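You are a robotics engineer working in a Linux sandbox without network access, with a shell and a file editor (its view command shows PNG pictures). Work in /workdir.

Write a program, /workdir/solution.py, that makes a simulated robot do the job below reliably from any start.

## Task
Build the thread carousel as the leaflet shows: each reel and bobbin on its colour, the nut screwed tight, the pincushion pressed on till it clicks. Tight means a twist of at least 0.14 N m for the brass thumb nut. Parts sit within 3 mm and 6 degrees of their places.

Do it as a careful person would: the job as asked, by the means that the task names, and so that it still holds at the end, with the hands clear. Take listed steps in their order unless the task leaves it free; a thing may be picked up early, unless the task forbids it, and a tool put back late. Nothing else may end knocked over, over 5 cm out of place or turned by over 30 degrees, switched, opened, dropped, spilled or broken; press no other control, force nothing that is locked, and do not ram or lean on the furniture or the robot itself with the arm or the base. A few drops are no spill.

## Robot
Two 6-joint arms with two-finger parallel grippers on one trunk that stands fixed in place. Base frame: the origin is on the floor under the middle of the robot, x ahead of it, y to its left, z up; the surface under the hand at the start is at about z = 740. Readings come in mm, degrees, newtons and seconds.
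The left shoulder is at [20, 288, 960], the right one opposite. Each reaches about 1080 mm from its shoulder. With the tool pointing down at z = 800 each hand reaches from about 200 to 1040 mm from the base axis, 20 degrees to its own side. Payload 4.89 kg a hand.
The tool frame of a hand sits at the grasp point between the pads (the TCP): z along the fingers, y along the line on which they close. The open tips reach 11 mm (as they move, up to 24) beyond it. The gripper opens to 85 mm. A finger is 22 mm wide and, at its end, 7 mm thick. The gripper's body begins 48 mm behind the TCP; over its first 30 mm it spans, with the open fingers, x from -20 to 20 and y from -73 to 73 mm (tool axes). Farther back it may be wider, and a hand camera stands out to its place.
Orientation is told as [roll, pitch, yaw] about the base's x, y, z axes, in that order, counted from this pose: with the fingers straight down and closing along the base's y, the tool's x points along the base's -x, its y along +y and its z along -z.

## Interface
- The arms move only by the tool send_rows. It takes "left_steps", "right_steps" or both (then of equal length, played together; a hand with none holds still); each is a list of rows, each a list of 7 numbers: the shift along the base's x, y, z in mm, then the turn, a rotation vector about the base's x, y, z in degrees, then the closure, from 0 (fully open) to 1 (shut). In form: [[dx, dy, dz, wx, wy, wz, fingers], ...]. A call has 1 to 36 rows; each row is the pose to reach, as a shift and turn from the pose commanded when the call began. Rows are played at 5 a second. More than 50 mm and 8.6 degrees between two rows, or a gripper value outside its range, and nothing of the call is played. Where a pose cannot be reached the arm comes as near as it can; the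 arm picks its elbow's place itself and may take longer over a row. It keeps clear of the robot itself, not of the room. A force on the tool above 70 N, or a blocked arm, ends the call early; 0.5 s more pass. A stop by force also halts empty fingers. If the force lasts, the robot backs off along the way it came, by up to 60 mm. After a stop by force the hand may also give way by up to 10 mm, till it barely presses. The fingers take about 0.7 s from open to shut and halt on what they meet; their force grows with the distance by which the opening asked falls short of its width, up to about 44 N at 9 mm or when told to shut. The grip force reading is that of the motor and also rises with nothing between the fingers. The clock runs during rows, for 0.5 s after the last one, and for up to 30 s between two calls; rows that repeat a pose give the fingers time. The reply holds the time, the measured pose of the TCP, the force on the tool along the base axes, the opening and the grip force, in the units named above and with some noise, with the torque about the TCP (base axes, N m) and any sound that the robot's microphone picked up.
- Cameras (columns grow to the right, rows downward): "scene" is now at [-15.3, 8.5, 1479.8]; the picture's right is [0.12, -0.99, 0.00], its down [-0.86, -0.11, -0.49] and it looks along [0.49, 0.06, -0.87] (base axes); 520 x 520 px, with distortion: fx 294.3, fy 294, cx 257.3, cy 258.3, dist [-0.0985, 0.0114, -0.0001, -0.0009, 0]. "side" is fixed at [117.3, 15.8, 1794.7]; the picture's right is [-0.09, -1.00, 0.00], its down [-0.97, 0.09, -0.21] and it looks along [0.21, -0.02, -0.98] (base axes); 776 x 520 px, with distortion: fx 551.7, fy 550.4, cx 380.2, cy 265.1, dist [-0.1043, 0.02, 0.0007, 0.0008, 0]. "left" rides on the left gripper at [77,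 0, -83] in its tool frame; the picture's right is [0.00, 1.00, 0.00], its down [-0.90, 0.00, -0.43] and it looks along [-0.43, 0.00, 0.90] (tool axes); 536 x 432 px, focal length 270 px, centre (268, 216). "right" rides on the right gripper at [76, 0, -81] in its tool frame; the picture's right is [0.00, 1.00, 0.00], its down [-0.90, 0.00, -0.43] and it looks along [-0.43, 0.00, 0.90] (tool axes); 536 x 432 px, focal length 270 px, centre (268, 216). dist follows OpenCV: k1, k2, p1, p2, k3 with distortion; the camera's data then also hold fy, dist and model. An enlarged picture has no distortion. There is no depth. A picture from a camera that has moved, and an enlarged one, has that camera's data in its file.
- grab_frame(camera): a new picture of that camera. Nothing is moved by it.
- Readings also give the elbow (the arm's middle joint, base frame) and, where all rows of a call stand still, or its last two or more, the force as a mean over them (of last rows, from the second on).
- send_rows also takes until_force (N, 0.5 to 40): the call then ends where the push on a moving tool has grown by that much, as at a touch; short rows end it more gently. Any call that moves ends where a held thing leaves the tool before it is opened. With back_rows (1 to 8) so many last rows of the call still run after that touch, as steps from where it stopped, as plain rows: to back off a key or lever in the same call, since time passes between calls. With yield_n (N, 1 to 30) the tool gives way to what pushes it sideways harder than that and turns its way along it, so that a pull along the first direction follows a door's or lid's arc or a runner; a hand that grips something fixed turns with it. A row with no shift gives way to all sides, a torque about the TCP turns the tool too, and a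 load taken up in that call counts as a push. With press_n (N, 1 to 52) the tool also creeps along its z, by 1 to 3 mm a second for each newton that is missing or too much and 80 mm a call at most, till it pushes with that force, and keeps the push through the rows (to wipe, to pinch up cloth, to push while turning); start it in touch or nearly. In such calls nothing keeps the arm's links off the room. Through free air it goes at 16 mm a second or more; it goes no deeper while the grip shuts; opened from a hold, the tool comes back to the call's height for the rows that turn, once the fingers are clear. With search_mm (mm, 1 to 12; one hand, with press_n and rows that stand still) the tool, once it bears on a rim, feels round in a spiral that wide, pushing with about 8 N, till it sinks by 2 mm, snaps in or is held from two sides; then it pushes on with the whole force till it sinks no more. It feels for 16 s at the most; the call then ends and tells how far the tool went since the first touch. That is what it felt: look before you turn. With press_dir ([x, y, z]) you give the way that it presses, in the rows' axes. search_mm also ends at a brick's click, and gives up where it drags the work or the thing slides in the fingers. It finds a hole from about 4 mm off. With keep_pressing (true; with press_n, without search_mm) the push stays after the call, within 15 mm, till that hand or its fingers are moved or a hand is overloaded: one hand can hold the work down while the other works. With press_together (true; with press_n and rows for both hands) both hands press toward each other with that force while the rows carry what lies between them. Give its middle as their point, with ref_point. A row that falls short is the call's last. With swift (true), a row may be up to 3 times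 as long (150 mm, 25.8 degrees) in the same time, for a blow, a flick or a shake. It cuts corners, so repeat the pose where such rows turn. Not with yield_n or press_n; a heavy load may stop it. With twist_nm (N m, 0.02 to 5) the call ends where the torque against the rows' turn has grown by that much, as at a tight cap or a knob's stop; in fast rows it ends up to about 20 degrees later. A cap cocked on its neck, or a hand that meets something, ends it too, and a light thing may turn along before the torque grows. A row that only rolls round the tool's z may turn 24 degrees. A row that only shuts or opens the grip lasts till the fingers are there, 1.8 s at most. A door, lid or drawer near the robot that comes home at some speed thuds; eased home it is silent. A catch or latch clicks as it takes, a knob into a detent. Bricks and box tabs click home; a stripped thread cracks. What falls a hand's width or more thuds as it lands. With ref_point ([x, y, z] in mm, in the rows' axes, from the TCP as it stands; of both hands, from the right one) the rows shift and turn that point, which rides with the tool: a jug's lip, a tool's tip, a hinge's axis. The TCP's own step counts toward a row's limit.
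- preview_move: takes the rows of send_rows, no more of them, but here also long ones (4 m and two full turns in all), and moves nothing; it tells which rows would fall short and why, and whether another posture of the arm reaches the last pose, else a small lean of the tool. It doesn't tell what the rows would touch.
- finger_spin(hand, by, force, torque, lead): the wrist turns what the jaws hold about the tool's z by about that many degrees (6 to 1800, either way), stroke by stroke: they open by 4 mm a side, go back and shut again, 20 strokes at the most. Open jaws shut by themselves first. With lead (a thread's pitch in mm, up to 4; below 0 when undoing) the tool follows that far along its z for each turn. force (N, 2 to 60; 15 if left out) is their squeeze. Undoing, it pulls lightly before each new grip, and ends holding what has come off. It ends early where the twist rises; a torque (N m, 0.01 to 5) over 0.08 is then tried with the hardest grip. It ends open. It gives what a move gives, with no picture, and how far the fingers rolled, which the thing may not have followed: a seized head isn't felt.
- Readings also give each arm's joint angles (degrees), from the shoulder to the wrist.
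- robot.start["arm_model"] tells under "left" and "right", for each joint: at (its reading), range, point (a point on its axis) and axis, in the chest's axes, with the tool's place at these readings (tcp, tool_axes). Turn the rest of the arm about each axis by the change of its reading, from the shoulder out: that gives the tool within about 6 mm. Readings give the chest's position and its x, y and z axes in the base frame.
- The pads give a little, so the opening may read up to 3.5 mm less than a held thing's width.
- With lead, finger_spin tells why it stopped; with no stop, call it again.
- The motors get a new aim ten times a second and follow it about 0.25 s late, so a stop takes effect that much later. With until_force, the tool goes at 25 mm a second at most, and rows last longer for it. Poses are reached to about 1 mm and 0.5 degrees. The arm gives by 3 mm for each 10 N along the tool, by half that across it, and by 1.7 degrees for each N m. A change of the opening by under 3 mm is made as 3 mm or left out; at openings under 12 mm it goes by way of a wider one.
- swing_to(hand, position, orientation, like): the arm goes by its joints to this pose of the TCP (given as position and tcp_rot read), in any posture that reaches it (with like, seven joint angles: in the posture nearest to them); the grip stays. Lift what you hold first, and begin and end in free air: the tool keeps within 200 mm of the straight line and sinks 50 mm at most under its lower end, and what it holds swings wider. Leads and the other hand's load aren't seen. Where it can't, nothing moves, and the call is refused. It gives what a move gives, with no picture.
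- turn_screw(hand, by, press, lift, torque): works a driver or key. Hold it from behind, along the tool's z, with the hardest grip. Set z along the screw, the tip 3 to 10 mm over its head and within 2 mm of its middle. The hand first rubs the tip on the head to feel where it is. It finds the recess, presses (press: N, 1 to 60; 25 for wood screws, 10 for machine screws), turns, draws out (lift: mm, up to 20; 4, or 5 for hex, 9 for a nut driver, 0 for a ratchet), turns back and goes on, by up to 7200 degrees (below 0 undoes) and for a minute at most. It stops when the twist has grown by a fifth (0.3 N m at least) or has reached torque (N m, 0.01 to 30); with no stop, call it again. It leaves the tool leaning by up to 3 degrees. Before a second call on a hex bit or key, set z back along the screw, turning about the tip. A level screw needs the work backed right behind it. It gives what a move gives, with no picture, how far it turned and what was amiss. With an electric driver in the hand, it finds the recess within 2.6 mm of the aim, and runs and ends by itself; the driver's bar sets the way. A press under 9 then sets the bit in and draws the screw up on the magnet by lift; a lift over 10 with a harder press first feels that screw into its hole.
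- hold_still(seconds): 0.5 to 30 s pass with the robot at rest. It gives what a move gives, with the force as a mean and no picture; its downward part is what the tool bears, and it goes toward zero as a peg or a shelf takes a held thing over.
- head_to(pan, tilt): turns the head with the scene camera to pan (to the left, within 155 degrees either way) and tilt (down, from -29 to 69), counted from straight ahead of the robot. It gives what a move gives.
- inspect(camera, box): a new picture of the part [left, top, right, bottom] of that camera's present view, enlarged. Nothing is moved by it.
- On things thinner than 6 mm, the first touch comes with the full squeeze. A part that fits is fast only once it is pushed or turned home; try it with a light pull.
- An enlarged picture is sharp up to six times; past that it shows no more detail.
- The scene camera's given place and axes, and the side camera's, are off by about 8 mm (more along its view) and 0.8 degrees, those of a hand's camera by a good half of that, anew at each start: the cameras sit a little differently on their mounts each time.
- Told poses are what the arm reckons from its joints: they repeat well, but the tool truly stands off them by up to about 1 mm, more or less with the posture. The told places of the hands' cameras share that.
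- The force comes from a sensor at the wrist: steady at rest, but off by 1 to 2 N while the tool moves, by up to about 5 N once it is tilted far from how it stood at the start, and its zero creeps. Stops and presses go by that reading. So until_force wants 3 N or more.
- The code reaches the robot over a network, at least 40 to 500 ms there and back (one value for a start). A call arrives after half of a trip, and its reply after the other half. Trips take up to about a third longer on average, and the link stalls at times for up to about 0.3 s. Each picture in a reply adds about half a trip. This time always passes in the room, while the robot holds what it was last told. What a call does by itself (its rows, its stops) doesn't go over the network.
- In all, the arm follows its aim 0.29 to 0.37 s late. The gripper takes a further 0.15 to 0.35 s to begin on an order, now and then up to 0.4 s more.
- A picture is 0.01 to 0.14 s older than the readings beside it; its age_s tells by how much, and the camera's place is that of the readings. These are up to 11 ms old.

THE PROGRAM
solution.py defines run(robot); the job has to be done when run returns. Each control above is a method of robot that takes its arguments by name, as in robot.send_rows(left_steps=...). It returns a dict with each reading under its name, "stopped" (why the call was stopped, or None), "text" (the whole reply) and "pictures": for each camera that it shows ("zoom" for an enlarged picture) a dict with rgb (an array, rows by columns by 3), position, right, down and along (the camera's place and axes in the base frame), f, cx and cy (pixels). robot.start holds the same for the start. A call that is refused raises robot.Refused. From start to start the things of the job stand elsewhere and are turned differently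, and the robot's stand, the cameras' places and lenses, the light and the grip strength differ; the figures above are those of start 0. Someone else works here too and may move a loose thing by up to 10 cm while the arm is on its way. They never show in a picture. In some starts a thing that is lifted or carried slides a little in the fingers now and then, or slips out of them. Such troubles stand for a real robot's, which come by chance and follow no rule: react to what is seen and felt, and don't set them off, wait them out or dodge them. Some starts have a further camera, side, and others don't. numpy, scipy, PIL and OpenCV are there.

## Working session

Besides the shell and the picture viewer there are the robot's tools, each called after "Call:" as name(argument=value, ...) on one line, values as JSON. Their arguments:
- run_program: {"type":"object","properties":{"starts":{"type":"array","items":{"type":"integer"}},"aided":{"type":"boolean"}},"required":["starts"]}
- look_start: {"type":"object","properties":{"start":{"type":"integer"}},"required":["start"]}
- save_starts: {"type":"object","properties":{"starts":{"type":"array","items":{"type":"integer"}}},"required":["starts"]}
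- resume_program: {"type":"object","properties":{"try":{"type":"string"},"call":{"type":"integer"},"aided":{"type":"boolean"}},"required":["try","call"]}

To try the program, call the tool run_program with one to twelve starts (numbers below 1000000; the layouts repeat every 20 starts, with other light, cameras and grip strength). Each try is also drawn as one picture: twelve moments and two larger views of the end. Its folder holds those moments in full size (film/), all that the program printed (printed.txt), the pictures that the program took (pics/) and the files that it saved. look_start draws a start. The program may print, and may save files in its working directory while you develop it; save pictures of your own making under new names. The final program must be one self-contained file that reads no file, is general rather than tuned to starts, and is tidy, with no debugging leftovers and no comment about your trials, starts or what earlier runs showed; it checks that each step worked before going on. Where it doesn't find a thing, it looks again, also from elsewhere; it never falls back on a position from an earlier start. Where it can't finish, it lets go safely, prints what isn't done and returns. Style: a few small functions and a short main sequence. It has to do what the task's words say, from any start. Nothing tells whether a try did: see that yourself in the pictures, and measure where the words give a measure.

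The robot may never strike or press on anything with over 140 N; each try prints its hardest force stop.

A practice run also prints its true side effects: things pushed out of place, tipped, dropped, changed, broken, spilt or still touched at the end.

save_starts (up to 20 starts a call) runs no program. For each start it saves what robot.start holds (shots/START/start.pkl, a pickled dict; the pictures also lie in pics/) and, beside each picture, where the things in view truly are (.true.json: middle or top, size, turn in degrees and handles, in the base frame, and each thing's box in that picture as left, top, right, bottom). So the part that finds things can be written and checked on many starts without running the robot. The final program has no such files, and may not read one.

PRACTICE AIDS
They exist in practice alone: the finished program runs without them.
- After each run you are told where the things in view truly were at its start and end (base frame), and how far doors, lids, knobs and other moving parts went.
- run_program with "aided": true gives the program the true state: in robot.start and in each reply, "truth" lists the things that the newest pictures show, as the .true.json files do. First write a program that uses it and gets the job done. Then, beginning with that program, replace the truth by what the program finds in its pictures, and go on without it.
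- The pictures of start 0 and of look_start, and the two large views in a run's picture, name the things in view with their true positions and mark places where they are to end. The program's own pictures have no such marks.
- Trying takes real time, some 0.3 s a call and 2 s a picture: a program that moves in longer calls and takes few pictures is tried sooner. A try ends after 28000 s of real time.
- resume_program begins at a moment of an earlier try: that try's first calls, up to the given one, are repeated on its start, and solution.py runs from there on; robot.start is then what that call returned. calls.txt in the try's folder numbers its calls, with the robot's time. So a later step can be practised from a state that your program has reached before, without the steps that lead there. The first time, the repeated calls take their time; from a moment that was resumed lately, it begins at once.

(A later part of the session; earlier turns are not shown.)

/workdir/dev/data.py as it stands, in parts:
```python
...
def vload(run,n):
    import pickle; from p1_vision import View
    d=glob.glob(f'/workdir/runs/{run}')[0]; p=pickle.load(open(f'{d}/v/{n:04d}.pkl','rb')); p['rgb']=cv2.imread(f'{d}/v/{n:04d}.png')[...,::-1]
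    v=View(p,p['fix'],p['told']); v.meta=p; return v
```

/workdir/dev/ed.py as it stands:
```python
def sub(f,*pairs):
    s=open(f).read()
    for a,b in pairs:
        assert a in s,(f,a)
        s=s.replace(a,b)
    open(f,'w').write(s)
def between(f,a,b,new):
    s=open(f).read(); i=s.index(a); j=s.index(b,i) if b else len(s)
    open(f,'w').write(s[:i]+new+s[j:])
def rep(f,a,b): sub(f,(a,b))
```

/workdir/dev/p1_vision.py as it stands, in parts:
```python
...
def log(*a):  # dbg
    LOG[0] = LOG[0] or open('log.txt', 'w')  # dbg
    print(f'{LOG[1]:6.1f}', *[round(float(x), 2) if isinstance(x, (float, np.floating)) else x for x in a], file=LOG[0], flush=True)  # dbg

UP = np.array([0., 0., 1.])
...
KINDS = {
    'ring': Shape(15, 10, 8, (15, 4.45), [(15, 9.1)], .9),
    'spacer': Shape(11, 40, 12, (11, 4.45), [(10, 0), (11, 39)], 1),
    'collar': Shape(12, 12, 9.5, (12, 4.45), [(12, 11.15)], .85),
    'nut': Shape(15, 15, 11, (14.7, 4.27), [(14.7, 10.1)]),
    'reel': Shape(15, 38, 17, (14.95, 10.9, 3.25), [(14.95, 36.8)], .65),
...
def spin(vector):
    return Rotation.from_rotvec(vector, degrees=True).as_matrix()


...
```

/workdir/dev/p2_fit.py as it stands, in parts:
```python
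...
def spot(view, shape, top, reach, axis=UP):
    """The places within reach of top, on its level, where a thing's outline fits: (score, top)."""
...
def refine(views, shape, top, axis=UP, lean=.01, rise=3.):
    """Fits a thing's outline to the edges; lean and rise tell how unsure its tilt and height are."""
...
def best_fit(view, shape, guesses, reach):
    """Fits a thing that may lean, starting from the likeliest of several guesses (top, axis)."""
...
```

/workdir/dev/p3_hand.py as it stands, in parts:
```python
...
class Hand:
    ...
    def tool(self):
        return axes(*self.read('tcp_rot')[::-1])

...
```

```bash
cd /workdir/dev; cat p5_steps.py
```

```text
from p4_bench import *  # dbg


# ---------------------------------------------------------------- planning

def grasp(part, yaw, tilt, shift=0.):
    """The pose that grips a part, with the pads shifted sideways by shift."""
    shape, sin, cos = part.shape, np.sin(np.radians(tilt)), np.cos(np.radians(tilt))
    tips = fingertips(2 * shape.radius)
    at = part.top - axes(yaw, tilt) @ [shift - 12 * sin, 0, tips - 3 * abs(sin)]
    return Pose(at_height(at, part.top[2] - shape.depth + tips * cos + 11 * abs(sin)), yaw, tilt)


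def opening(part):
    return 2 * part.shape.radius + 8


def rim_cost(view, part):
    """A function that tells how much of a tray's rim, or the like, lies under the fingers at a grasp."""
    rim, radius = at_height(part.top, RIM), part.shape.radius
    if view is None or part.top[2] - part.shape.depth > RIM + 2 or part.kind in DISCS:
        return lambda yaw, shift: 0
    image, points = view.plan(rim, 45, .75)
    raised = ~floor_around(image, apart(points, rim) - radius)

    def cost(yaw, shift):
        x, y, _ = np.moveaxis((points - rim) @ axes(yaw), -1, 0)
        return 200 * raised[(abs(x + shift) < 12) & (abs(abs(y) - radius - 6.5) < 6.5)].mean()
    return cost


def plan_fitting(bench, hand, part):
    """Plans the pose for putting a held part on, followed by those to look from beforehand. What sits
    low on the spindle has to be held at a slant, so that the spindle passes the hand."""
    options = []
    for yaw in YAWS:
        seat = part.placing(bench.seat(part), yaw)
        if part.colour:
            options.append((0, [seat, shifted(seat, 48 * UP + max(seat.tilt, 0) * (UP + heading(yaw)))]))
        elif hand.reaches(seat) and (seat.tilt > 35 or not bench.low):
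            pose = part.placing(bench.tip + 20 * UP, yaw)
            ahead = (part.spread + 8 + max(pose.tilt, 0) / 2.5) * heading(yaw)
            options.append((0, [pose, *(shifted(pose, ahead + side * heading(yaw + 90)) for side in (-52, 52))]))
    return bench.choose(hand, options, opening(part))


def plan_grasp(bench, hand, part, view=None):
    """Plans the pose to grip a part with, by preference one that it can be put on with."""
    rim, options = rim_cost(view, part), []
    for tilt, cost in ({52: 0, 44: 4, 0: 0} if bench.low else {0: 0, 20: 4, -20: 6}).items():
        held = part.gripped(grasp(part, 0, tilt).at, axes(0, tilt))
        cost += min(plan_fitting(bench, hand, held).cost, 70)
        shifts = (0, -3, 3, -6, 6) if view and tilt == 0 and part.kind not in DISCS else (0,)
        options += [(cost + abs(shift) / 3 + rim(yaw, shift), [grasp(part, yaw, tilt, shift)])
                    for shift in shifts for yaw in YAWS]
        if tilt == 0 and 3 < part.top[2] - RIM < part.shape.depth:      # a short hold, over the rim
            lift = (RIM + .5 - part.top[2] + part.shape.depth) * UP
            options += [(cost + 35, [shifted(grasp(part, yaw, 0), lift)]) for yaw in YAWS]
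    return bench.choose(hand, options, opening(part), part)


def free_spot(bench, hand, near):
    """The pose that stands the held part on bare mat, as close to a point as may be."""
    part = hand.part
    for place, room in sorted(bench.mat, key=lambda entry: apart(entry[0], near)):
        if room > part.spread + 12 and apart(place, bench.tip) > FOOT.radius + part.spread + 40 and all(
                apart(place, other.top) > part.spread + other.spread + 30 for other in bench.loose):
            poses = bench.choose(hand, [(0, [part.placing(at_height(place, TABLE), yaw)]) for yaw in YAWS],
                                 opening(part)).poses
            if poses:
                return poses[0]
    return part.placing(part.top - part.shape.height * UP, hand.pose.yaw)


# ---------------------------------------------------------------- picking and setting down

def approach(hand, part, pose):
    """Takes a close look at a part and brings the open fingers down around it; tells whether it was there."""
    shape = part.shape
    hand.travel(shifted(pose, (shape.depth + 22) * UP))
    view = hand.view(part.top - shape.height / 3 * UP, part.spread + 14)
    top = locate(view, shape, part.top, 6, rise=1.5, least=.3)
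    if top is None:
        return False
    pose, part.top = shifted(pose, top - part.top), top
    if not (hand.feel(shifted(pose, (shape.depth + 3) * UP), 5) and hand.feel(pose, 2.5)):
        if hand.tcp[2] - grasp(part, pose.yaw, pose.tilt).at[2] > shape.depth - 4:
            hand.bumps.append(pose)
            raise Trouble('the hand touched something on its way down')
        hand.move(shifted(hand.pose, UP))
    return True


def pick(bench, hand, part):
    """Looks at a part from above, grips it and lifts it."""
    hand.width = opening(part)
    view = bench.look_down(hand, part.top, part.spread + 45)
    top = locate(view, part.shape, part.top, 12, rise=.3)
    if top is not None:
        part.top = top
        poses = plan_grasp(bench, hand, part, view).poses
        if not poses:
            raise Trouble('there is no room to grip it')
    if top is None or not approach(hand, part, poses[0]):
        bench.loose.remove(part)
        raise Trouble('it is no longer where it was')
    hand.grip(2 * part.shape.radius - 11)
    bench.loose.remove(part)
    if abs(hand.read('grip_width') - 2 * part.shape.radius + .5) > 3:
        hand.bumps.append(hand.pose)
        hand.grip(opening(part))
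        raise Trouble('the fingers did not close on it')
    hand.part = part.gripped(hand.tcp, hand.tool)
    hand.move(shifted(hand.pose, 12 * UP), step=6)
    hand.rise()
    hand.check_hold()


def let_go(hand):
    """Opens the fingers a little and draws the hand straight up; gives the part that it held."""
    part, hand.part = hand.part, None
    part.top = hand.tcp + hand.tool @ part.hold.top
    hand.grip(opening(part))
    hand.move(shifted(hand.pose, (part.shape.depth + 4) * UP), step=8)
    hand.rise()
    return part


def set_down(bench, hand, near):
    """Stands the held part on the mat, close to a point."""
    pose = free_spot(bench, hand, near)
    hand.travel(aloft(pose))
    if hand.feel(shifted(pose, 12 * UP), 5):
        hand.feel(shifted(pose, -5 * UP))
    bench.loose.insert(0, let_go(hand))


def fetch(bench, kind, colour):
    """Gets a part into a hand that can put it on, if need be by way of the mat in front of the foot."""
    for _ in range(3):
        part = bench.find(kind, colour)
        hand = min(bench.hands, key=lambda hand: plan_grasp(bench, hand, part).cost
                   - hand.sign * np.clip((part.top - bench.home)[1] / 40, -4, 4))
        log('  FETCH', hand.side)  # dbg
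        pick(bench, hand, part)
        if plan_fitting(bench, hand, hand.part).poses:
            return hand
        set_down(bench, hand, bench.tip - [130, 0, 0])
    raise Trouble('no hand can both grip it and put it on')


# ---------------------------------------------------------------- putting on

def find_tip(bench, hand, lookouts):
    """Measures the spindle's tip from two sides."""
    views, sights = [], []
    hand.travel(lookouts[0])
    for pose in lookouts:
        hand.go(pose)
        views.append(hand.view(bench.tip - 4 * UP, 20))
        found = spot(views[-1], SPINDLE, bench.tip, 10)
        log('   tip', [(round(float(s), 2), p - bench.tip) for s, p in found[:2]])  # dbg
        if not found or found[0][0] < .33:
            hand.bumps.append(shifted(pose, np.append(bench.tip[:2] - pose.at[:2], 0)))
            raise Trouble('the spindle is no longer where it was')
        sights.append((views[-1], views[-1].project(found[0][1])))
    fit = refine(views, SPINDLE, triangulate(sights))
    log('   tip fit', fit.top, fit.top - bench.tip, fit.support)  # dbg
    if abs(fit.top[2] - TIP) > 5:
        raise Trouble('the views of the spindle disagree')
    bench.shift_carousel(fit.top)
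    return fit.top


def find_peg(bench, hand, lookout):
    """Measures the tip of the peg that has the held part's colour."""
    table, colour = bench.turntable(), hand.part.colour
    disc = DISCS[table.kind]
    before = table.patch(colour)
    hand.travel(aloft(lookout))
    view = hand.view(table.patch(colour), 1.4 * disc.radius)
    log('   wheel', table.yaw, wheel([view], table.kind, table.top))  # dbg
    yaw, fit = wheel([view], table.kind, table.top)
    table.yaw = yaw if fit > .2 else table.yaw
    patch = locate(view, disc.patch, table.patch(colour), 10, rise=.3)
    if patch is not None and apart(patch, before) < 15:
        hand.go(shifted(lookout, patch - before))
        view = hand.view(patch, disc.patch.radius + 8)
        patch = locate(view, disc.patch, patch, 5, rise=1.5)
        if patch is not None and shows_colour(view, patch, disc.patch.radius, colour):
            table.yaw = bearing(patch - bench.tip) - 60 * COLOURS.index(colour)
            return patch + disc.peg * UP
    raise Trouble('its peg is no longer where it was')


def thread(hand, tip, yaw):
    """Brings the held part's hole over the tip of a peg or of the spindle, probing around it if
    need be; gives the place where it went on."""
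    tilt = hand.pose.tilt
    for turn in (None, 180, 0, 120, 300, 240, 60):
        place = tip if turn is None else tip + 1.4 * heading(yaw + turn)
        hand.go(hand.part.placing(place + 12 * UP, yaw))
        hand.check_hold()
        if abs(hand.part.placing(place, yaw).tilt - tilt) > 10:
            raise Trouble('it has turned between the fingers')
        hand.move(hand.part.placing(place + 4 * UP, yaw), step=5)
        if hand.feel(hand.part.placing(place - 6 * UP, yaw), 1.2, 4):
            return place
        log('MISSED')  # dbg
        hand.move(shifted(hand.pose, 6 * UP))
    raise Trouble('its hole does not go over the tip')


def lower(bench, hand, place, yaw):
    """Lowers the threaded part on to its seat, or as far as the spindle leaves room for the hand."""
    part, points = hand.part, bench.obstacles()
    seat = part.placing(at_height(place, bench.seat(part)[2]), yaw)
    points = points[points[:, 2] > bench.level + 3]
    short = 0 if part.colour else next(rise for rise in range(0, 300, 2)
                                       if clearance(shifted(seat, rise * UP), opening(part), points) > 3)
    goal = shifted(seat, (short or min(5, hand.tcp[2] - seat.at[2])) * UP)
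    if not hand.feel(goal, 5, 5):
        hand.feel(goal, force=9)
    if not short:
        hand.feel(shifted(seat, -5 * UP))
    log('   seated', short, hand.tcp[2] - seat.at[2])  # dbg
    if hand.tcp[2] - seat.at[2] > short + 4.5:
        raise Trouble('it does not go all the way down')


def put_on(bench, hand):
    """Puts the held part on its peg or on the spindle."""
    poses = plan_fitting(bench, hand, hand.part).poses
    if not poses:
        raise Trouble('it cannot be put on as it is held')
    if hand.part.colour:
        tip = find_peg(bench, hand, poses[1])
    else:
        tip = find_tip(bench, hand, poses[1:])
        hand.go(hand.part.placing(tip + 20 * UP, poses[0].yaw))
    lower(bench, hand, thread(hand, tip, poses[0].yaw), poses[0].yaw)
    let_go(hand)


def confirm(bench, hand, part):
    """Checks by a picture, from other sides if need be, that a part sits in its place."""
    top = bench.seat(part) + part.shape.height * UP
    for turn in (0, 50, -100):
        pose = aloft(Pose(top, hand.pose.yaw + turn, 0))
        if turn and hand.reaches(pose):
            hand.travel(pose)
        view = hand.view(top, part.spread + 20)
        found = locate(view, part.shape, top, 4.5, rise=1.5, least=.32)
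        if found is not None:
            part.top = at_height(found if part.colour else top, top[2])
            if part.kind in DISCS:
                part.yaw = wheel([view], part.kind, found)[0]
            return
    raise Trouble('it does not show in its place')


def add(bench, kind, colour):
    """Builds in one part."""
    hand = fetch(bench, kind, colour)
    part = hand.part
    try:
        put_on(bench, hand)
    except Trouble:
        if hand.holding():
            raise
        log('LOST')  # dbg
        hand.part = None
        hand.rise()
    confirm(bench, hand, part)
    bench.built.append(part)


# ---------------------------------------------------------------- screwing and pressing

def upright_over(bench, hand, point):
    """The yaw with which the hand best stands upright over a point of the carousel."""
    poses = bench.choose(hand, [(abs(hand.unwound(pose) - hand.posture(pose)[0]) / 30, [pose])
                                for pose in (aloft(Pose(point, yaw, 0)) for yaw in YAWS)], hand.width).poses
    if not poses:
        raise Trouble('the top of the spindle is out of reach')
    return poses[0].yaw


def straddle(bench, hand, nut):
    """Brings the open fingers around the nut."""
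    hand.width = opening(nut)
    if not approach(hand, nut, grasp(nut, upright_over(bench, hand, nut.top), 0)):
        raise Trouble('the nut is no longer where it was')
    bench.shift_carousel(nut.top)


def twist(hand, nut, press):
    """Grips the nut and turns it on, pressing so that the foot stays; gives the most twist that held."""
    hand.grip(0)
    hand.send([hand.aim] * 4, press_n=press)
    rest, most = hand.read('torque')[2], 0
    for _ in range(11):
        at, tool = hand.aim
        hand.send([(at, spin(-turn * UP) @ tool) for turn in (1.5, 3, 3, 3)], press_n=press)
        most = max(most, hand.read('torque')[2] - rest)
        log('   twist', press, hand.read('torque')[2] - rest, hand.tcp, hand.read('contact_force'), hand.read('grip_force'), hand.read('grip_width'))  # dbg
        if most > TIGHT + .065:
            break
    hand.grip(opening(nut))
    return most


def tighten(bench):
    """Screws the nut down and measures that it is tight."""
    hand, nut = bench.use(bench.nearest_hand()), bench.built[-1]
    straddle(bench, hand, nut)
    for _ in range(5):
        free = hand.call('finger_spin', hand=hand.side, by=1800, lead=PITCH, torque=.08)
        nut.top[2] = max(bench.level, nut.top[2] - PITCH * hand.reading.get('fingers rolled', 0) / 360)
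        straddle(bench, hand, nut)
        if not free:
            break
    if nut.top[2] > bench.level + 2.5:
        raise Trouble('it does not go all the way down')
    most = twist(hand, nut, 3.5)
    for press in (1.5, 6):
        if most < TIGHT + .045:
            straddle(bench, hand, nut)
            most = max(most, twist(hand, nut, press))
    if most < TIGHT + .015:
        raise Trouble('it does not get tight')
    hand.rise()


def press_home(bench):
    """Presses on the pincushion with shut fingers till it clicks."""
    hand, cushion = bench.use(bench.nearest_hand()), bench.built[-1]
    hand.width = opening(cushion)
    yaw, reach = upright_over(bench, hand, cushion.top), (DOME + fingertips(0)) * UP
    hand.travel(Pose(cushion.top + reach + 25 * UP, yaw, 0))
    top = locate(hand.view(cushion.top, 40), cushion.shape, cushion.top, 6, rise=.3, least=.3)
    if top is None:
        raise Trouble('the pincushion is no longer where it was')
    hand.grip(0)
    if hand.feel(Pose(top + reach + 6 * UP, yaw, 0), 5):
        hand.feel(Pose(top + reach - 8 * UP, yaw, 0))
    for force in (28, 42):
        hand.send([hand.aim] * 10, press_n=force)
        log('   press', force, hand.tcp - top - reach, hand.read('contact_force'), hand.heard)  # dbg
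        if any(sound in each.heard for sound in ('snap', 'click') for each in bench.hands):
            return hand.rise()
    raise Trouble('it does not click')


# ---------------------------------------------------------------- the job

def release(bench):
    """Sets down whatever is held and raises the hands."""
    for hand in bench.hands:
        if hand.part and hand.holding():
            set_down(bench, bench.use(hand), hand.part.top)
        elif hand.holding():
            hand.grip(min(85, hand.read('grip_width') + 8))
        hand.part = None
        hand.move(aloft(hand.pose))


def persist(bench, name, step, *arguments):
    """Runs a step till it works, with empty hands and a new look at the carousel after each mishap."""
    for attempt in range(7):
        try:
            if attempt:
                release(bench)
            if attempt and bench.mat:
                bench.find_carousel()
            step(bench, *arguments)
            return True
        except Trouble as trouble:
            print(f'{name}: {trouble}')
            log('TROUBLE', name, trouble)  # dbg
    return False


def adding(kind, colours=(None,)):
    return [(f'the {colour} {kind}' if colour else f'the {kind}', add, kind, colour) for colour in colours]


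STEPS = [('finding the parts', Bench.get_bearings),
         *adding('ring'), *adding('large turntable'), *adding('reel', COLOURS),
         *adding('spacer'), *adding('ring'), *adding('small turntable'), *adding('bobbin', COLOURS),
         *adding('collar'), *adding('nut'), ('tightening the nut', tighten),
         *adding('pincushion'), ('pressing the pincushion home', press_home)]


def run(robot):
    robot = Spy(robot)  # dbg
    bench = Bench(robot)
    if RESUME: restore(bench)  # dbg
    steps = list(STEPS)
    steps = steps[getattr(bench, 'done', 0):]; log('STEP', steps[0][0])  # dbg
    while steps and persist(bench, *steps[0]):
        steps.pop(0)
        bench.done = len(STEPS) - len(steps); save(bench); log('STEP', steps and steps[0][0])  # dbg
    persist(bench, 'letting go', release)
    for hand in bench.hands:
        bench.park(hand)
    print('Not done: ' + ', '.join(name for name, *_ in steps) if steps else 'The carousel is built.')
```

```bash
cd /workdir/dev; cat t24.py; cat t26.py; cat data.py; cat dbg.py; cat build.py; ls; ls ../runs | tail -30
```

```text
import glob,re,pickle,numpy as np,os,sys,time
from p5_steps import *
import p3_hand
from data import vload
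from multiprocessing import Pool
def job(a):
    run,n,old=a; v=vload(run,n); m=v.meta
    class H(Hand):
        def __init__(s): s.part=Part(m['kind'],m['tcp'],hold=Fit(*m['hold']))
        tcp=m['tcp']; tool=m['tool']
        def holding(s): return True
        def view(s,*a): return v
    L=[]; p3_hand.log=lambda *a: L.append(a)
    h=H(); t=time.process_time()
    try: h.check_hold(); ok=1
    except Trouble: ok=0
    return run,n,m['kind'],ok,h.part.hold,old,[l for l in L if 'wide' in l[0]],time.process_time()-t,m['hold']
J=[]
for d in sorted(glob.glob('/workdir/runs/0[12][90]*')):
    for n,old in re.findall(r'pic (\d+)\n.*? hold [a-z ]+ [0-9.]+ \[(.*?)\]',open(d+'/log.txt').read()): J.append((os.path.basename(d),int(n),np.array(old.split(),float)))
print(len(J),os.cpu_count())
with Pool(2) as p: R=p.map(job,J)
print('wide',sum(bool(r[6]) for r in R),'time',max(r[7] for r in R))
for run,n,k,ok,h,old,w,t,h0 in R:
    if not ok or abs(h.top-old).max()>.45: print(run,n,k,ok,h.top,old,round(np.degrees(np.arctan2(h.axis[0],-h.axis[2])),1),round(h.support,2),w and np.array(w[0][1:]))
from p5_steps import *; from data import vload
for run,n in (('020_start30',233),('020_start30',190),('019_start11',None)):
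    if not n: break
    v=vload(run,n); m=v.meta; sh=KINDS[m['kind']]; T=m['tool']; top=m['tcp']+T@m['hold'][0]; ax=T@m['hold'][1]
    print([(round(float(s),2),p-top) for s,p in spot(v,sh,top,16,ax)[:3]])
    f=refine([v],sh,top,ax,lean=6); print('direct',T.T@(f.top-top),np.degrees(f.axis[:2]),f.support)
    for rise in (-8,-4,0,4,8):
        s,p=spot(v,sh,top+rise*UP,16,ax)[0]; f=refine([v],sh,p,ax,lean=6); print(rise,round(float(s),2),p-top,T.T@(f.top-top),np.degrees(f.axis[:2]),f.support)
    im=v.rgb.astype(np.uint8)[...,::-1].copy()
    for p in v.project(outline(sh,top,ax,v.eye)[0]): cv2.circle(im,tuple(p.round().astype(int)),1,(255,255,0),-1)
    cv2.imwrite(f'/tmp/h{n}.png',im)
cv2.imwrite('/tmp/a.png',np.hstack([cv2.imread('/tmp/h233.png'),cv2.imread('/tmp/h190.png')]))
import cv2,glob,json,os,numpy as np
def load(f):
    p=json.load(open(f[:-4]+'.json')); p={k:(np.array(v) if isinstance(v,list) else v) for k,v in p.items()}
    p['rgb']=cv2.imread(f)[...,::-1].copy(); p['file']=f; return p
def pics(run,cam='*'):
    d=glob.glob(f'/workdir/runs/{run}')[0]
    return sorted(glob.glob(d+f'/pics/*_{cam}.png'),key=lambda f:int(os.path.basename(f).split('_')[0]))
def vload(run,n):
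    import pickle; from p1_vision import View
    d=glob.glob(f'/workdir/runs/{run}')[0]; p=pickle.load(open(f'{d}/v/{n:04d}.pkl','rb')); p['rgb']=cv2.imread(f'{d}/v/{n:04d}.png')[...,::-1]
    v=View(p,p['fix'],p['told']); v.meta=p; return v
import base64, re
class Spy:
    def __init__(s, robot):
        s.robot, s.start, s.n = robot, robot.start, RESUME[0] if RESUME else 0
        s.Refused = robot.Refused; s.truth = []
    def __getattr__(s, name):
        def f(**kw):
            r = getattr(s.robot, name)(**kw); s.n += 1
            LOG[1] = r.get('time', LOG[1])
            odd = [l for l in r['text'].split('\n') if not re.match(r'(left|right)_|time|chest|head pan', l) and l.strip() and 'changed by as much' not in l and 'joints allow' not in l and 'stops so far' not in l]
            if name in ('inspect', 'grab_frame'):
                if 'truth' in r: s.truth.append((s.n, r['truth'])); pickle.dump(s.truth, open('truth.pkl', 'wb'))
            elif odd: log('TEXT', s.n, name, odd)
            return r
        return f
def dump(o):
    if isinstance(o, Part): return dict(P={k: dump(v) for k, v in o.__dict__.items()})
    if isinstance(o, Pose): return dict(Q=tuple(o))
    if isinstance(o, Fit): return dict(F=tuple(o))
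    if isinstance(o, list): return [dump(x) for x in o]
    return o
def undump(o):
    if isinstance(o, dict) and 'P' in o:
        p = Part(o['P']['kind'], o['P']['top']); p.__dict__.update({k: undump(v) for k, v in o['P'].items()}); return p
    if isinstance(o, dict) and 'Q' in o: return Pose(*o['Q'])
    if isinstance(o, dict) and 'F' in o: return Fit(*o['F'])
    if isinstance(o, list): return [undump(x) for x in o]
    return o
def save(bench):
    n = bench.robot.n; log('SAVE', n)
    pickle.dump([{k: dump(v) for k, v in o.__dict__.items() if k not in ('robot', 'hands')} for o in (bench, *bench.hands)], open(f'state_{n}.pkl', 'wb')) if not [h.__dict__.__setitem__('reading', {k: v for k, v in h.reading.items() if k != 'pictures'}) for h in bench.hands] is None else 0
def restore(bench):
    for o, d in zip((bench, *bench.hands), pickle.loads(base64.b64decode(RESUME[1]))):
        o.__dict__.update({k: undump(v) for k, v in d.items()})

def keep(hand, p, told):
    import os
    os.makedirs('v', exist_ok=True); n = hand.robot.n; log('   pic', n)
    cv2.imwrite(f'v/{n:04d}.png', np.asarray(p['rgb'])[..., ::-1])
    pickle.dump(dict(f=p['f'], cx=p['cx'], cy=p['cy'], told=told, fix=hand.fix, tcp=hand.tcp, tool=hand.tool, side=hand.side, hold=hand.part and tuple(hand.part.hold), kind=hand.part and hand.part.kind), open(f'v/{n:04d}.pkl', 'wb'))
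"""build.py dev [RUN CALL] | final"""
import sys,re,glob,base64,os
os.chdir('/workdir/dev')
src=''.join(''.join(l for l in open(f) if not re.match(r'from p\d_',l)) for f in sorted(glob.glob('p[0-9]_*.py')))
if sys.argv[1]=='final':
    src=''.join(l for l in src.splitlines(True) if not l.rstrip().endswith('# dbg'))
    src=re.sub(r'\n{4,}','\n\n\n',src)
else:
    res=None
    if len(sys.argv)>3:
        d=glob.glob(f'/workdir/runs/{sys.argv[2]}')[0]
        res=(int(sys.argv[3]),base64.b64encode(open(f'{d}/state_{sys.argv[3]}.pkl','rb').read()).decode())
        src=src.replace("view = View(robot.start['pictures'][side])","view = View(dict(rgb=np.zeros((432,536,3)),f=270.5,cx=268,cy=216,position=[0,0,0],right=[1,0,0],down=[0,1,0],along=[0,0,1]))")
    src+=f'\n\nRESUME = {res!r}\n'+open('dbg.py').read()
    if len(sys.argv)>4: src+=open(sys.argv[4]).read()
compile(src,'s','exec'); open('/workdir/solution.py','w').write(src); print(len(src.splitlines()),'lines')
build.py
cal.py
cal2.py
cal3.py
data.py
dbg.py
e1.py
e2.py
e3.py
e4.py
ed.py
lib0.py
mont.py
p1_vision.py
p2_fit.py
p3_hand.py
p4_bench.py
p5_steps.py
plan20.py
rims.pkl
t1.py
t10.py
t11.py
t12.py
t13.py
t14.py
t15.py
t16.py
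t17.py
t18.py
t19.py
t2.py
t20.py
t21.py
t22.py
t23.py
t24.py
t25.py
t26.py
t3.py
t4.py
t5.py
t6.py
t7.py
t8.py
t9.py
vis.py
vm.py
x1.py
x2.py
x3.py
x4.py
017_start5
017_start6
017_start7
017_start8
017_start9
018_start0
019_start1
019_start10
019_start11
019_start12
019_start13
019_start15
019_start2
019_start3
019_start4
019_start6
019_start7
019_start9
020_start22
020_start25
020_start28
020_start30
020_start32
020_start33
020_start34
020_start35
020_start36
020_start37
020_start38
020_start39
```

View /workdir/start0/pics/000_side.png

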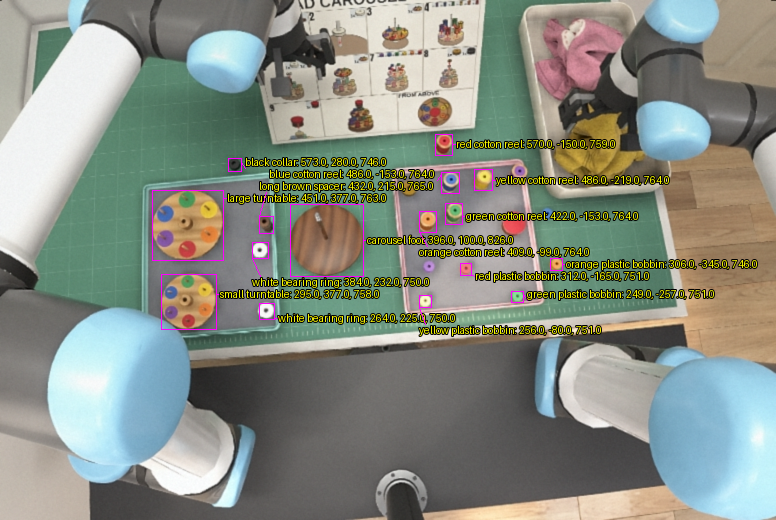

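```bash
cd /workdir/dev; for r in ../runs/019* ../runs/020*; do echo $r; awk '/STEP the pincushion/,0' $r/log.txt | grep -E "hold|MISSED|seated|fit |press |TROUBLE" | cut -c1-190; done | head -150
```

```text
../runs/019_start1
1088.7    fit [ 377.82 -273.81  773.42] [-0.68 -0.49  0.01] 0.48
1092.4    fit [ 378.49 -273.72  773.71] [0.67 0.09 0.29] 0.82
1103.7    hold pincushion 0.56 [-0.21  0.03  4.56] moved [-0.41  0.46  0.77] [ 1.16 -0.45  0.02] [-1.16 -0.45] 0.74
1109.5    tip fit [402.39  58.61 914.  ] [-0.21  0.38  1.  ] 0.92
1112.6    hold pincushion 0.57 [-0.13 -0.07  4.6 ] moved [ 0.09 -0.11  0.03] [ 0.17 -0.28  0.01] [-0.33 -0.63] 0.68
1120.1    seated 0 3.8
1124.5    fit [402.69  58.69 932.9 ] [0.3  0.07 3.9 ] 0.67
1131.3    fit [402.74  57.89 929.03] [ 0.35 -0.73  0.03] 0.6
1140.0    press 28 [0.76 0.31 0.37] [-5.6  4.1 28.9] heard: snap
../runs/019_start10
1573.2    fit [ 804.12 -236.79  772.7 ] [ 0.67 -1.22  0.01] 0.39
1580.9    fit [ 803.39 -235.92  775.34] [-0.73  0.87  2.64] 0.67
1591.7    hold pincushion 0.56 [ 1.56 -0.12  7.63] moved [ 0.46 -0.43  0.46] [2.06 0.02 0.8 ] [-0.26  2.11] 0.74
1597.7    tip fit [774.73 126.24 913.  ] [-0.14 -0.18  0.  ] 0.57
1601.0    hold pincushion 0.54 [0.53 0.08 8.16] moved [-1.03  0.2   0.53] [-1.56  0.58 -0.61] [ 0.4  -1.77] 0.79
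1608.9    seated 0 4.25
1613.4    fit [774.2  125.79 929.31] [-0.53 -0.45  0.31] 0.43
1621.7    fit [775.29 126.51 929.01] [0.56 0.27 0.01] 0.58
1631.0    press 28 [-0.09 -0.41 -0.31] [-4.7  1.4 27.1] heard: snap
../runs/019_start11
 948.4    fit [ 483.19 -323.97  773.19] [0.71 0.03 0.01] 0.37
 951.8    fit [ 482.5  -323.99  772.56] [-0.69 -0.02 -0.63] 0.77
 961.0    hold pincushion 0.5 [-0.56 -0.11  5.69] moved [-0.66  0.17  1.15] [ 1.13 -0.99  0.02] [-0.68 -1.41] 0.62
 966.1    tip fit [513.51 -20.64 912.58] [-0.49 -0.08 -0.42] 0.85
 968.6    hold pincushion 0.53 [0.01 0.03 5.52] moved [ 0.57  0.15 -0.17] [1.09 0.27 0.03] [-0.69 -0.8 ] 0.57
 975.5    seated 0 1.69
 979.4    fit [513.76 -20.69 931.17] [ 0.25 -0.06  2.17] 0.7
 981.0    fit [514.31 -20.48 929.02] [0.8  0.15 0.02] 0.46
 989.0    press 28 [ 0.59  0.08 -0.02] [-4.  -2.8 27.9] heard: snap
../runs/019_start12
../runs/019_start13
../runs/019_start15
1267.6    fit [ 390.14 -266.92  772.  ] [-0.03  0.15  0.02] 0.48
1273.1    fit [ 389.82 -267.51  773.07] [-0.32 -0.59  1.07] 0.83
1284.7    hold pincushion 0.58 [-0.2  -0.01  4.53] moved [ 0.09 -0.18  0.4 ] [0.95 0.03 0.01] [-0.51  0.81] 0.77
1291.7    tip fit [410.85  98.45 912.09] [-0.41  0.36 -0.91] 0.95
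1295.6    hold pincushion 0.52 [-0.28 -0.09  4.97] moved [-0.08 -0.08  0.44] [ 0.21 -0.21  0.  ] [-0.4  -0.26] 0.71
1304.4    seated 0 2.23
1309.4    fit [410.93  98.32 931.47] [ 0.08 -0.13  2.47] 0.75
1317.0    fit [411.43  97.8  929.01] [ 0.58 -0.65  0.01] 0.57
1326.5    press 28 [ 0.47 -0.1   0.99] [-4.   2.9 28.5] heard: snap
../runs/019_start2
1089.5    fit [ 486.68 -249.93  773.24] [0.29 0.17 0.02] 0.46
1093.4    fit [ 486.   -249.68  773.39] [-0.68  0.25  0.15] 0.8
1103.6    hold pincushion 0.55 [ 0.05 -0.01  5.51] moved [-0.36  0.37  1.2 ] [ 1.11 -0.13  0.01] [-1.11 -0.13] 0.73
1109.2    tip fit [409.92  32.27 912.51] [ 0.46  0.91 -0.49] 0.88
1112.4    hold pincushion 0.6 [ 0.02 -0.01  5.61] moved [-0.04  0.    0.1 ] [-0.11 -0.09 -0.  ] [ 0.09 -0.32] 0.65
1120.0    seated 0 2.3
1124.3    fit [409.82  31.97 931.71] [-0.1  -0.3   2.71] 0.82
1131.1    fit [410.11  31.14 929.01] [ 0.19 -1.13  0.01] 0.66
1140.0    press 28 [ 0.39 -0.14  0.28] [-5.1  3.1 27.9] heard: snap
../runs/019_start3
1020.3    fit [ 463.28 -233.6   772.77] [ 0.19 -0.92  0.02] 0.54
1025.8    fit [ 462.82 -233.23  773.13] [-0.45  0.37  0.36] 0.8
1036.5    hold pincushion 0.54 [-4.17 -0.06  5.29] moved [-0.55 -0.25  0.93] [1.2  0.46 0.02] [0.25 1.26] 0.7
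1042.3    tip fit [457.76 137.89 912.61] [-0.26 -0.06 -0.39] 0.75
1045.3    hold pincushion 0.54 [-4.01 -0.08  4.98] moved [ 0.15 -0.02 -0.31] [-0.26 -0.22 -0.01] [ 0.66 -0.04] 0.64
1052.8    seated 0 2.55
1057.0    fit [458.07 137.44 929.35] [ 0.32 -0.45  0.35] 0.78
1063.7    fit [458.81 138.14 929.01] [1.05 0.25 0.01] 0.54
1072.3    press 28 [ 0.09 -0.34  0.49] [-4.6  3.1 27.7] heard: snap
../runs/019_start4
1079.8    fit [ 440.28 -196.85  771.84] [0.03 0.75 0.01] 0.48
1084.9    fit [ 440.57 -197.52  773.14] [ 0.29 -0.66  1.3 ] 0.74
1095.1    hold pincushion 0.52 [-0.39 -0.01  5.01] moved [-0.03  0.19  1.05] [1.17 0.28 0.01] [-0.54  1.07] 0.69
1101.0    tip fit [468.43 127.21 912.98] [-0.11 -0.1  -0.02] 0.96
1104.1    hold pincushion 0.53 [-0.43  0.03  5.18] moved [-0.04  0.03  0.17] [-0.16 -0.18 -0.  ] [ 0.04 -0.21] 0.63
1108.4 MISSED
1110.9    hold pincushion 0.55 [-0.42  0.06  5.14] moved [ 0.01  0.03 -0.03] [ 0.22 -0.02  0.  ] [-0.11 -0.05] 0.64
1115.0 MISSED
1117.5    hold pincushion 0.59 [-0.35  0.05  5.08] moved [ 0.07 -0.01 -0.06] [ 0.53 -0.02  0.01] [-0.47  0.35] 0.65
1121.6 MISSED
1124.2    hold pincushion 0.52 [-0.27 -0.02  5.18] moved [ 0.09 -0.06  0.1 ] [-0.07 -0.31 -0.  ] [-0.06 -0.32] 0.63
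1128.2 MISSED
1130.8    hold pincushion 0.56 [-0.39  0.03  5.09] moved [-0.12  0.05 -0.09] [-0.48  0.26 -0.01] [-0.13 -0.61] 0.62
1138.5    seated 0 2.5
1142.8    fit [468.31 126.94 931.83] [-0.12 -0.27  2.83] 0.71
1149.5    fit [468.69 126.64 929.02] [ 0.26 -0.57  0.02] 0.72
1157.9    press 28 [0.21 0.26 0.48] [-4.3  3.  27.7] heard: snap
../runs/019_start6
1063.1    fit [ 640.47 -217.18  773.33] [-0.11  0.32  0.01] 0.48
1066.6    fit [ 640.59 -216.73  773.44] [0.13 0.46 0.11] 0.81
1076.9    hold pincushion 0.55 [-0.58 -0.02  4.75] moved [-0.48  0.02  0.99] [ 0.47 -0.06  0.  ] [-0.47 -0.06] 0.7
1082.6    tip fit [665.68 139.22 913.78] [-1.29  0.72  0.78] 0.92
1085.7    hold pincushion 0.52 [-0.49  0.03  4.74] moved [ 0.08  0.05 -0.  ] [0.1  0.11 0.  ] [-0.28  0.36] 0.69
1093.2    seated 0 2.75
1097.5    fit [665.63 139.23 932.25] [-0.05  0.    3.25] 0.72
1105.1    fit [666.93 138.44 929.03] [ 1.25 -0.78  0.03] 0.58
1113.9    press 28 [0.37 0.36 1.37] [-5.8  3.1 28.5] heard: snap
../runs/019_start7
1023.2    fit [ 483.81 -235.91  773.96] [ 0.44 -0.46  0.01] 0.43
1026.7    fit [ 483.58 -235.33  773.3 ] [-0.23  0.58 -0.66] 0.81
1036.1    hold pincushion 0.53 [-0.36  0.02  5.41] moved [-0.19  0.75  1.12] [ 1.23 -0.46  0.01] [-1.23 -0.46] 0.69
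1041.8    tip fit [519.44 138.88 912.62] [-0.12  0.24 -0.38] 0.93
1044.5    hold pincushion 0.51 [-0.27  0.02  5.45] moved [ 0.09 -0.01  0.03] [ 0.07 -0.24  0.  ] [-0.11 -0.7 ] 0.62
1051.4    seated 0 2.35
1055.3    fit [519.55 138.77 931.83] [ 0.11 -0.11  2.83] 0.72
1061.7    fit [519.91 138.42 929.01] [ 0.46 -0.46  0.01] 0.56
1069.9    press 28 [0.69 0.38 0.59] [-5.5  2.6 28.3] heard: snap
../runs/019_start9
1160.8    fit [ 390.76 -216.9   772.69] [ 0.15 -0.23  0.01] 0.46
1165.6    fit [ 390.43 -216.97  773.38] [-0.34 -0.06  0.69] 0.78
1176.6    hold pincushion 0.56 [ 0.11 -0.1   5.19] moved [-0.09 -0.16  1.07] [ 0.74 -0.23  0.01] [-0.38  1.04] 0.75
1182.6    tip fit [394.68 123.94 913.67] [-0.5   0.19  0.67] 0.79
1186.1    hold pincushion 0.56 [ 0.11 -0.15  5.29] moved [-0.01 -0.05  0.1 ] [-0.11 -0.05 -0.  ] [ 0.26 -0.13] 0.71
1194.0    seated 0 2.71
1198.8    fit [394.73 123.88 931.93] [ 0.06 -0.06  2.93] 0.7
1205.8    fit [395.56 123.6  929.02] [ 0.88 -0.34  0.02] 0.56
1215.1    press 28 [ 0.04 -0.2   0.47] [-5.2  0.8 27.5] heard: snap
../runs/020_start22
1073.1    fit [ 486.19 -250.07  772.22] [0.41 0.32 0.01] 0.47
1076.7    fit [ 486.22 -250.19  772.87] [ 0.03 -0.11  0.65] 0.77
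1087.4    hold pincushion 0.5 [ 0.08 -0.09  5.18] moved [-0.19  0.39  1.25] [ 2.1  -0.21  0.04] [-2.1  -0.21] 0.68
1093.1    tip fit [408.3   32.05 912.08] [-0.11  0.37 -0.92] 0.77
1096.3    hold pincushion 0.5 [ 0.73 -0.51  5.05] moved [ 0.65 -0.41 -0.13] [ 1.66 -1.57  0.12] [-1.66 -1.78] 0.7
1104.2    seated 0 2.02
1108.8    fit [408.91  31.61 931.49] [ 0.61 -0.43  2.49] 0.78
1116.4    fit [409.21  31.45 929.02] [ 0.91 -0.59  0.02] 0.57
1125.4    press 28 [0.19 0.25 0.48] [-4.6  3.7 28.4] heard: snap
../runs/020_start25
1010.0    fit [ 641.52 -217.58  772.83] [ 0.69 -0.42  0.01] 0.41
1014.0    fit [ 640.42 -217.08  773.43] [-1.1  0.5  0.6] 0.78
1023.8    hold pincushion 0.5 [-0.18 -0.03  5.18] moved [-0.32 -0.16  0.82] [ 0.45 -0.1   0.  ] [-0.32  0.84] 0.71
1029.1    tip fit [667.1  130.53 913.12] [ 0.25 -0.05  0.12] 0.96
1032.0    hold pincushion 0.5 [-0.08  0.07  5.24] moved [0.1  0.1  0.06] [0.38 0.4  0.01] [0.18 0.71] 0.75
1039.0    seated 0 2.66
1043.2    fit [667.35 130.84 931.89] [0.26 0.31 2.89] 0.75
1051.0    fit [668.03 130.95 929.05] [0.93 0.42 0.05] 0.73
1059.1    press 28 [-0.13 -0.45  0.44] [-5.   2.5 28.4] heard: snap
../runs/020_start28
 983.9    fit [ 446.64 -319.14  774.59] [0.19 0.11 0.02] 0.43
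 987.6    fit [ 446.29 -319.53  774.29] [-0.35 -0.38 -0.31] 0.81
 997.1    hold pincushion 0.5 [-0.26 -0.05  5.1 ] moved [-0.23  0.4   1.08] [ 0.98 -0.58  0.01] [-0.69 -0.98] 0.68
1002.3    tip fit [446.14 -11.28 914.37] [-0.41 -0.25  1.37] 0.91
1005.0    hold pincushion 0.5 [-0.1  -0.05  5.02] moved [ 0.16  0.01 -0.08] [0.32 0.1  0.01] [-0.37 -0.75] 0.69
1011.8    seated 0 3.78
1015.6    fit [447.66  -9.95 930.4 ] [1.52 1.33 1.4 ] 0.67
1017.4    fit [449.   -11.37 929.04] [ 2.86 -0.09  0.04] 0.43
1025.4    press 28 [ 0.2  -0.13  1.66] [-3.8 -4.2 28.4] heard: snap
../runs/020_start30
1318.8    fit [ 804.29 -237.42  774.01] [ 1.1  -1.23  0.04] 0.68
1322.5    fit [ 803.14 -236.96  774.8 ] [-1.14  0.45  0.8 ] 0.73
1333.3    hold pincushion 0.5 [ 0.61 -0.02  7.71] moved [-0.27 -0.15  1.12] [ 0.53 -0.38  0.19] [-0.46 -0.38] 0.77
1340.9    tip fit [727.01 152.79 912.49] [-0.86  0.05 -0.51] 0.76
1344.4    hold pincushion 0.5 [0.39 0.12 7.6 ] moved [-0.22  0.13 -0.1 ] [-0.25  0.26 -0.09] [-0.16 -0.34] 0.84
1352.3    seated 0 3.89
1357.2    fit [726.23 152.06 929.5 ] [-0.78 -0.73  0.5 ] 0.56
1366.2    fit [729.19 151.69 929.01] [ 2.18 -1.1   0.01] 0.54
1375.5    press 28 [ 0.21 -0.19  0.68] [-5.   1.6 28.3] heard: snap
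```

```bash
cd /workdir/dev; python3 - <<'E'
from ed import rep, between
between('p3_hand.py',"        fit = best_fit(view, part.shape, [(top - slide","        log('   hold'","""        fit = best_fit(view, part.shape, [(top, axis)], 16)
        if fit.support < .65:
            other = best_fit(view, part.shape, [(top + rise * UP, spin(lean * tool[:, 1]) @ axis)
                                                for rise in range(-12, 13, 4) for lean in range(-48, 49, 6)], 16)
            log('   wide', fit.support, other.support)  # dbg
            fit = other if other.support > fit.support + .2 else fit
""")
E
python3 t26.py; time python3 t24.py
```

```text
[(0.26, array([-7.05,  0.6 ,  0.  ])), (0.16, array([0.39, 0.5 , 0.  ])), (0.15, array([-10.88,   4.98,   0.  ]))]
direct [ 0.78  0.98 -1.16] [0.25 1.49] 0.3184963
-8 0.37 [ 7.44  0.82 -8.  ] [-3.18  0.82  8.74] [-0.3   0.43] 0.65178806
-4 0.42 [ 0.65  0.59 -4.  ] [1.87 0.54 2.57] [ 2.6  -0.01] 0.8178716
0 0.26 [-7.05  0.6   0.  ] [3.8  0.52 1.14] [-0.88 -0.07] 0.49215835
4 0.19 [-11.97   0.57   4.  ] [ 4.98  0.48 -1.81] [-4.54  0.16] 0.39182997
8 0.18 [-5.02  1.66  8.  ] [ 2.39  1.78 -9.53] [-1.59  0.22] 0.2884749
[(0.56, array([ 0.49, -0.14,  0.  ])), (0.15, array([-1.35,  7.36,  0.  ])), (0.13, array([-6.17,  3.26,  0.  ]))]
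direct [ 0.02 -0.18 -0.38] [ 0.19 -0.09] 0.8825526
-8 0.28 [14.25  1.22 -8.  ] [-9.01  0.93 10.33] [ 0.76 -3.03] 0.32877374
-4 0.36 [ 7.88  0.42 -4.  ] [-5.28  0.07  5.74] [-2.71  0.33] 0.66957814
0 0.56 [ 0.49 -0.14  0.  ] [ 0.02 -0.18 -0.38] [ 0.19 -0.09] 0.87815726
4 0.3 [-7.04 -0.55  4.  ] [ 0.03 -0.19 -0.39] [ 0.19 -0.09] 0.87751013
8 0.27 [-14.09   1.12   8.  ] [ 10.88   1.22 -12.68] [ 0.12 -1.24] 0.32167333
939 2
wide 52 time 9.277860790999995
010_start0 42 bobbin 1 [-0.58 -0.01 15.72] [-1.01  0.04 16.37] 0.6 0.94 []
010_start0 66 nut 1 [ 0.13  0.01 13.64] [-0.63  0.26 14.76] 0.3 0.71 []
010_start0 88 pincushion 1 [-3.9   0.13 10.81] [-2.03  0.06  8.37] -3.2 0.79 [0.55 0.79]
010_start0 125 spacer 1 [ 0.59  0.06 10.68] [-0.35  0.07 12.88] -0.2 0.98 []
019_start10 430 bobbin 1 [ 1.16 -0.01 18.8 ] [ 1.43 -0.02 18.04] 67.0 0.89 [0.51 0.89]
019_start10 435 bobbin 1 [ 1.16 -0.02 18.8 ] [ 1.28 -0.04 18.3 ] 66.9 0.89 [0.52 0.89]
019_start10 445 bobbin 1 [ 1.16 -0.02 18.79] [ 1.35 -0.05 18.24] 66.9 0.88 [0.5  0.88]
019_start10 488 bobbin 1 [ 1.12 -0.04 18.59] [ 1.3  -0.07 18.07] 66.5 0.9 [0.54 0.9 ]
019_start10 493 bobbin 1 [ 1.12 -0.04 18.57] [ 1.82 -0.08 17.38] 66.4 0.88 [0.51 0.88]
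019_start10 498 bobbin 1 [ 1.12 -0.04 18.58] [ 1.58 -0.08 17.68] 66.4 0.88 [0.5  0.88]
019_start10 503 bobbin 1 [ 1.12 -0.04 18.57] [ 1.74 -0.08 17.49] 66.4 0.89 [0.51 0.89]
019_start10 508 bobbin 1 [ 1.12 -0.04 18.57] [ 1.59 -0.08 17.67] 66.4 0.87 [0.5  0.87]
019_start10 513 bobbin 1 [ 1.12 -0.04 18.57] [ 1.82 -0.08 17.37] 66.4 0.88 [0.51 0.88]
019_start10 518 bobbin 1 [ 1.11 -0.04 18.57] [ 1.72 -0.08 17.5 ] 66.3 0.86 [0.52 0.86]
019_start10 561 bobbin 1 [ 0.64 -0.07 18.66] [ 1.09 -0.11 17.69] 67.0 0.87 [0.49 0.87]
019_start10 576 bobbin 1 [ 0.61 -0.07 18.67] [ 0.81 -0.1  18.12] 67.0 0.88 [0.51 0.88]
019_start10 581 bobbin 1 [ 0.62 -0.06 18.67] [ 1.18 -0.1  17.67] 66.9 0.86 [0.51 0.86]
019_start10 586 bobbin 1 [ 0.61 -0.06 18.68] [ 1.41 -0.12 17.37] 66.9 0.86 [0.51 0.86]
019_start10 591 bobbin 1 [ 0.62 -0.06 18.66] [ 1.65 -0.12 17.05] 66.9 0.86 [0.52 0.86]
019_start2 312 bobbin 1 [ 0.73  0.01 19.5 ] [ 1.38  0.01 19.03] 69.2 0.94 [0.43 0.94]
real	2m4.666s
user	3m55.666s
sys	0m4.051s
```

```bash
cd /workdir/dev; grep -n -A6 "pic 233$" ../runs/020_start30/log.txt | cut -c1-200; cat > t27.py <<'E'
from p5_steps import *; from data import vload
v=vload('020_start30',233); m=v.meta; sh=KINDS[m['kind']]; T=m['tool']; top=m['tcp']+T@m['hold'][0]; ax=T@m['hold'][1]
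G=[(top + rise * UP, spin(lean * T[:, 1]) @ ax) for rise in range(-12, 13, 4) for lean in range(-48, 49, 6)]
found = sorted(((score, place, axis) for t, axis in G for score, place in spot(v, sh, t, 16, axis)[:1]), key=lambda entry: -entry[0])
for s,p,a in found[:14]:
    f=refine([v],sh,p,a,lean=6); print(round(float(s),2),p-top,np.degrees(a[:2]),'->',T.T@(f.top-top),np.degrees(f.axis[:2]),f.support)
print(best_fit(v,sh,G,16))
E
python3 t27.py
```

```text
476: 452.2    pic 233
477- 452.2    wide 0 0.67
478- 452.2    hold reel 0.5 [-1.96 -0.4  -1.84] moved [ -1.79   0.15 -12.07] [-20.79  -0.06  13.2 ] [24.05  0.05] 0.67
479- 452.2    choose right 0.0 27.69 [600.37 115.16 775.32] 0.0 -44.82
480- 458.6   move right [ 600.37  115.16 1015.85] 0.0 -44.82 err [ 0.03  0.24 -0.55] [ 0.   -0.18 -0.3 ] F [0.6 0.  0.3] w 29.1 
481- 470.8   move right [600.37 115.16 787.32] 0.0 -44.82 err [0.43 0.14 3.88] [ 0.   -0.18  0.2 ] F [0.5 0.5 1.6] w 29.1 STOP
482- 474.1   move right [600.78 115.3  812.2 ] 0.2 -45.0 err [-0.08 -0.1  -0.4 ] [0. 0. 0.] F [0.4 0.3 0.3] w 38.4 
0.64 [-2.72  0.54 12.  ] [23.3  0.1] -> [ -1.79   0.15 -12.07] [24.05  0.05] 0.6675612
0.55 [8.87 0.56 8.  ] [23.3  0.1] -> [-11.38  -0.04  -4.42] [22.18 -1.67] 0.44035187
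0.43 [14.69  0.52  4.  ] [28.65  0.13] -> [-16.44   0.69   2.59] [26.47  0.99] 0.4795751
0.42 [ 0.65  0.59 -4.  ] [ 0. -0.] -> [1.87 0.54 2.57] [ 2.6  -0.01] 0.8178716
0.4 [ 9.   -1.22  8.  ] [28.65  0.13] -> [-11.94  -0.27  -3.48] [30.3   0.01] 0.35692248
0.37 [ 7.44  0.82 -8.  ] [ 0. -0.] -> [-3.18  0.82  8.74] [-0.3   0.43] 0.65178806
0.36 [ 0.55  0.53 -4.  ] [-5.99 -0.02] -> [1.25 0.52 3.12] [-5.92 -0.15] 0.45742795
0.36 [3.2  0.21 0.  ] [28.65  0.13] -> [-2.53  0.56  0.45] [27.8   0.13] 0.56814
0.36 [ 0.66  0.56 -4.  ] [5.99 0.02] -> [1.87 0.54 2.57] [ 2.6  -0.01] 0.81787866
0.35 [14.47  0.7   4.  ] [23.3  0.1] -> [-16.15   0.27   2.2 ] [24.04  0.09] 0.66693246
0.33 [10.46  0.48 -4.  ] [28.65  0.13] -> [-8.06  1.79  6.77] [27.68  2.7 ] 0.5902667
0.33 [ 6.44  0.43 -8.  ] [5.99 0.02] -> [-2.29  0.67  8.17] [ 5.95 -1.38] 0.34785438
0.32 [-5.9   0.53  0.  ] [5.99 0.02] -> [1.89 0.54 2.54] [ 2.61 -0.01] 0.81488156
0.31 [-1.56 -0.93 12.  ] [28.65  0.13] -> [ -2.51  -1.67 -11.38] [26.22  0.69] 0.56367856
Fit(top=array([ 768.61, -168.9 ,  998.3 ]), axis=array([0.42, 0.  , 0.91]), support=np.float32(0.6675612))
```

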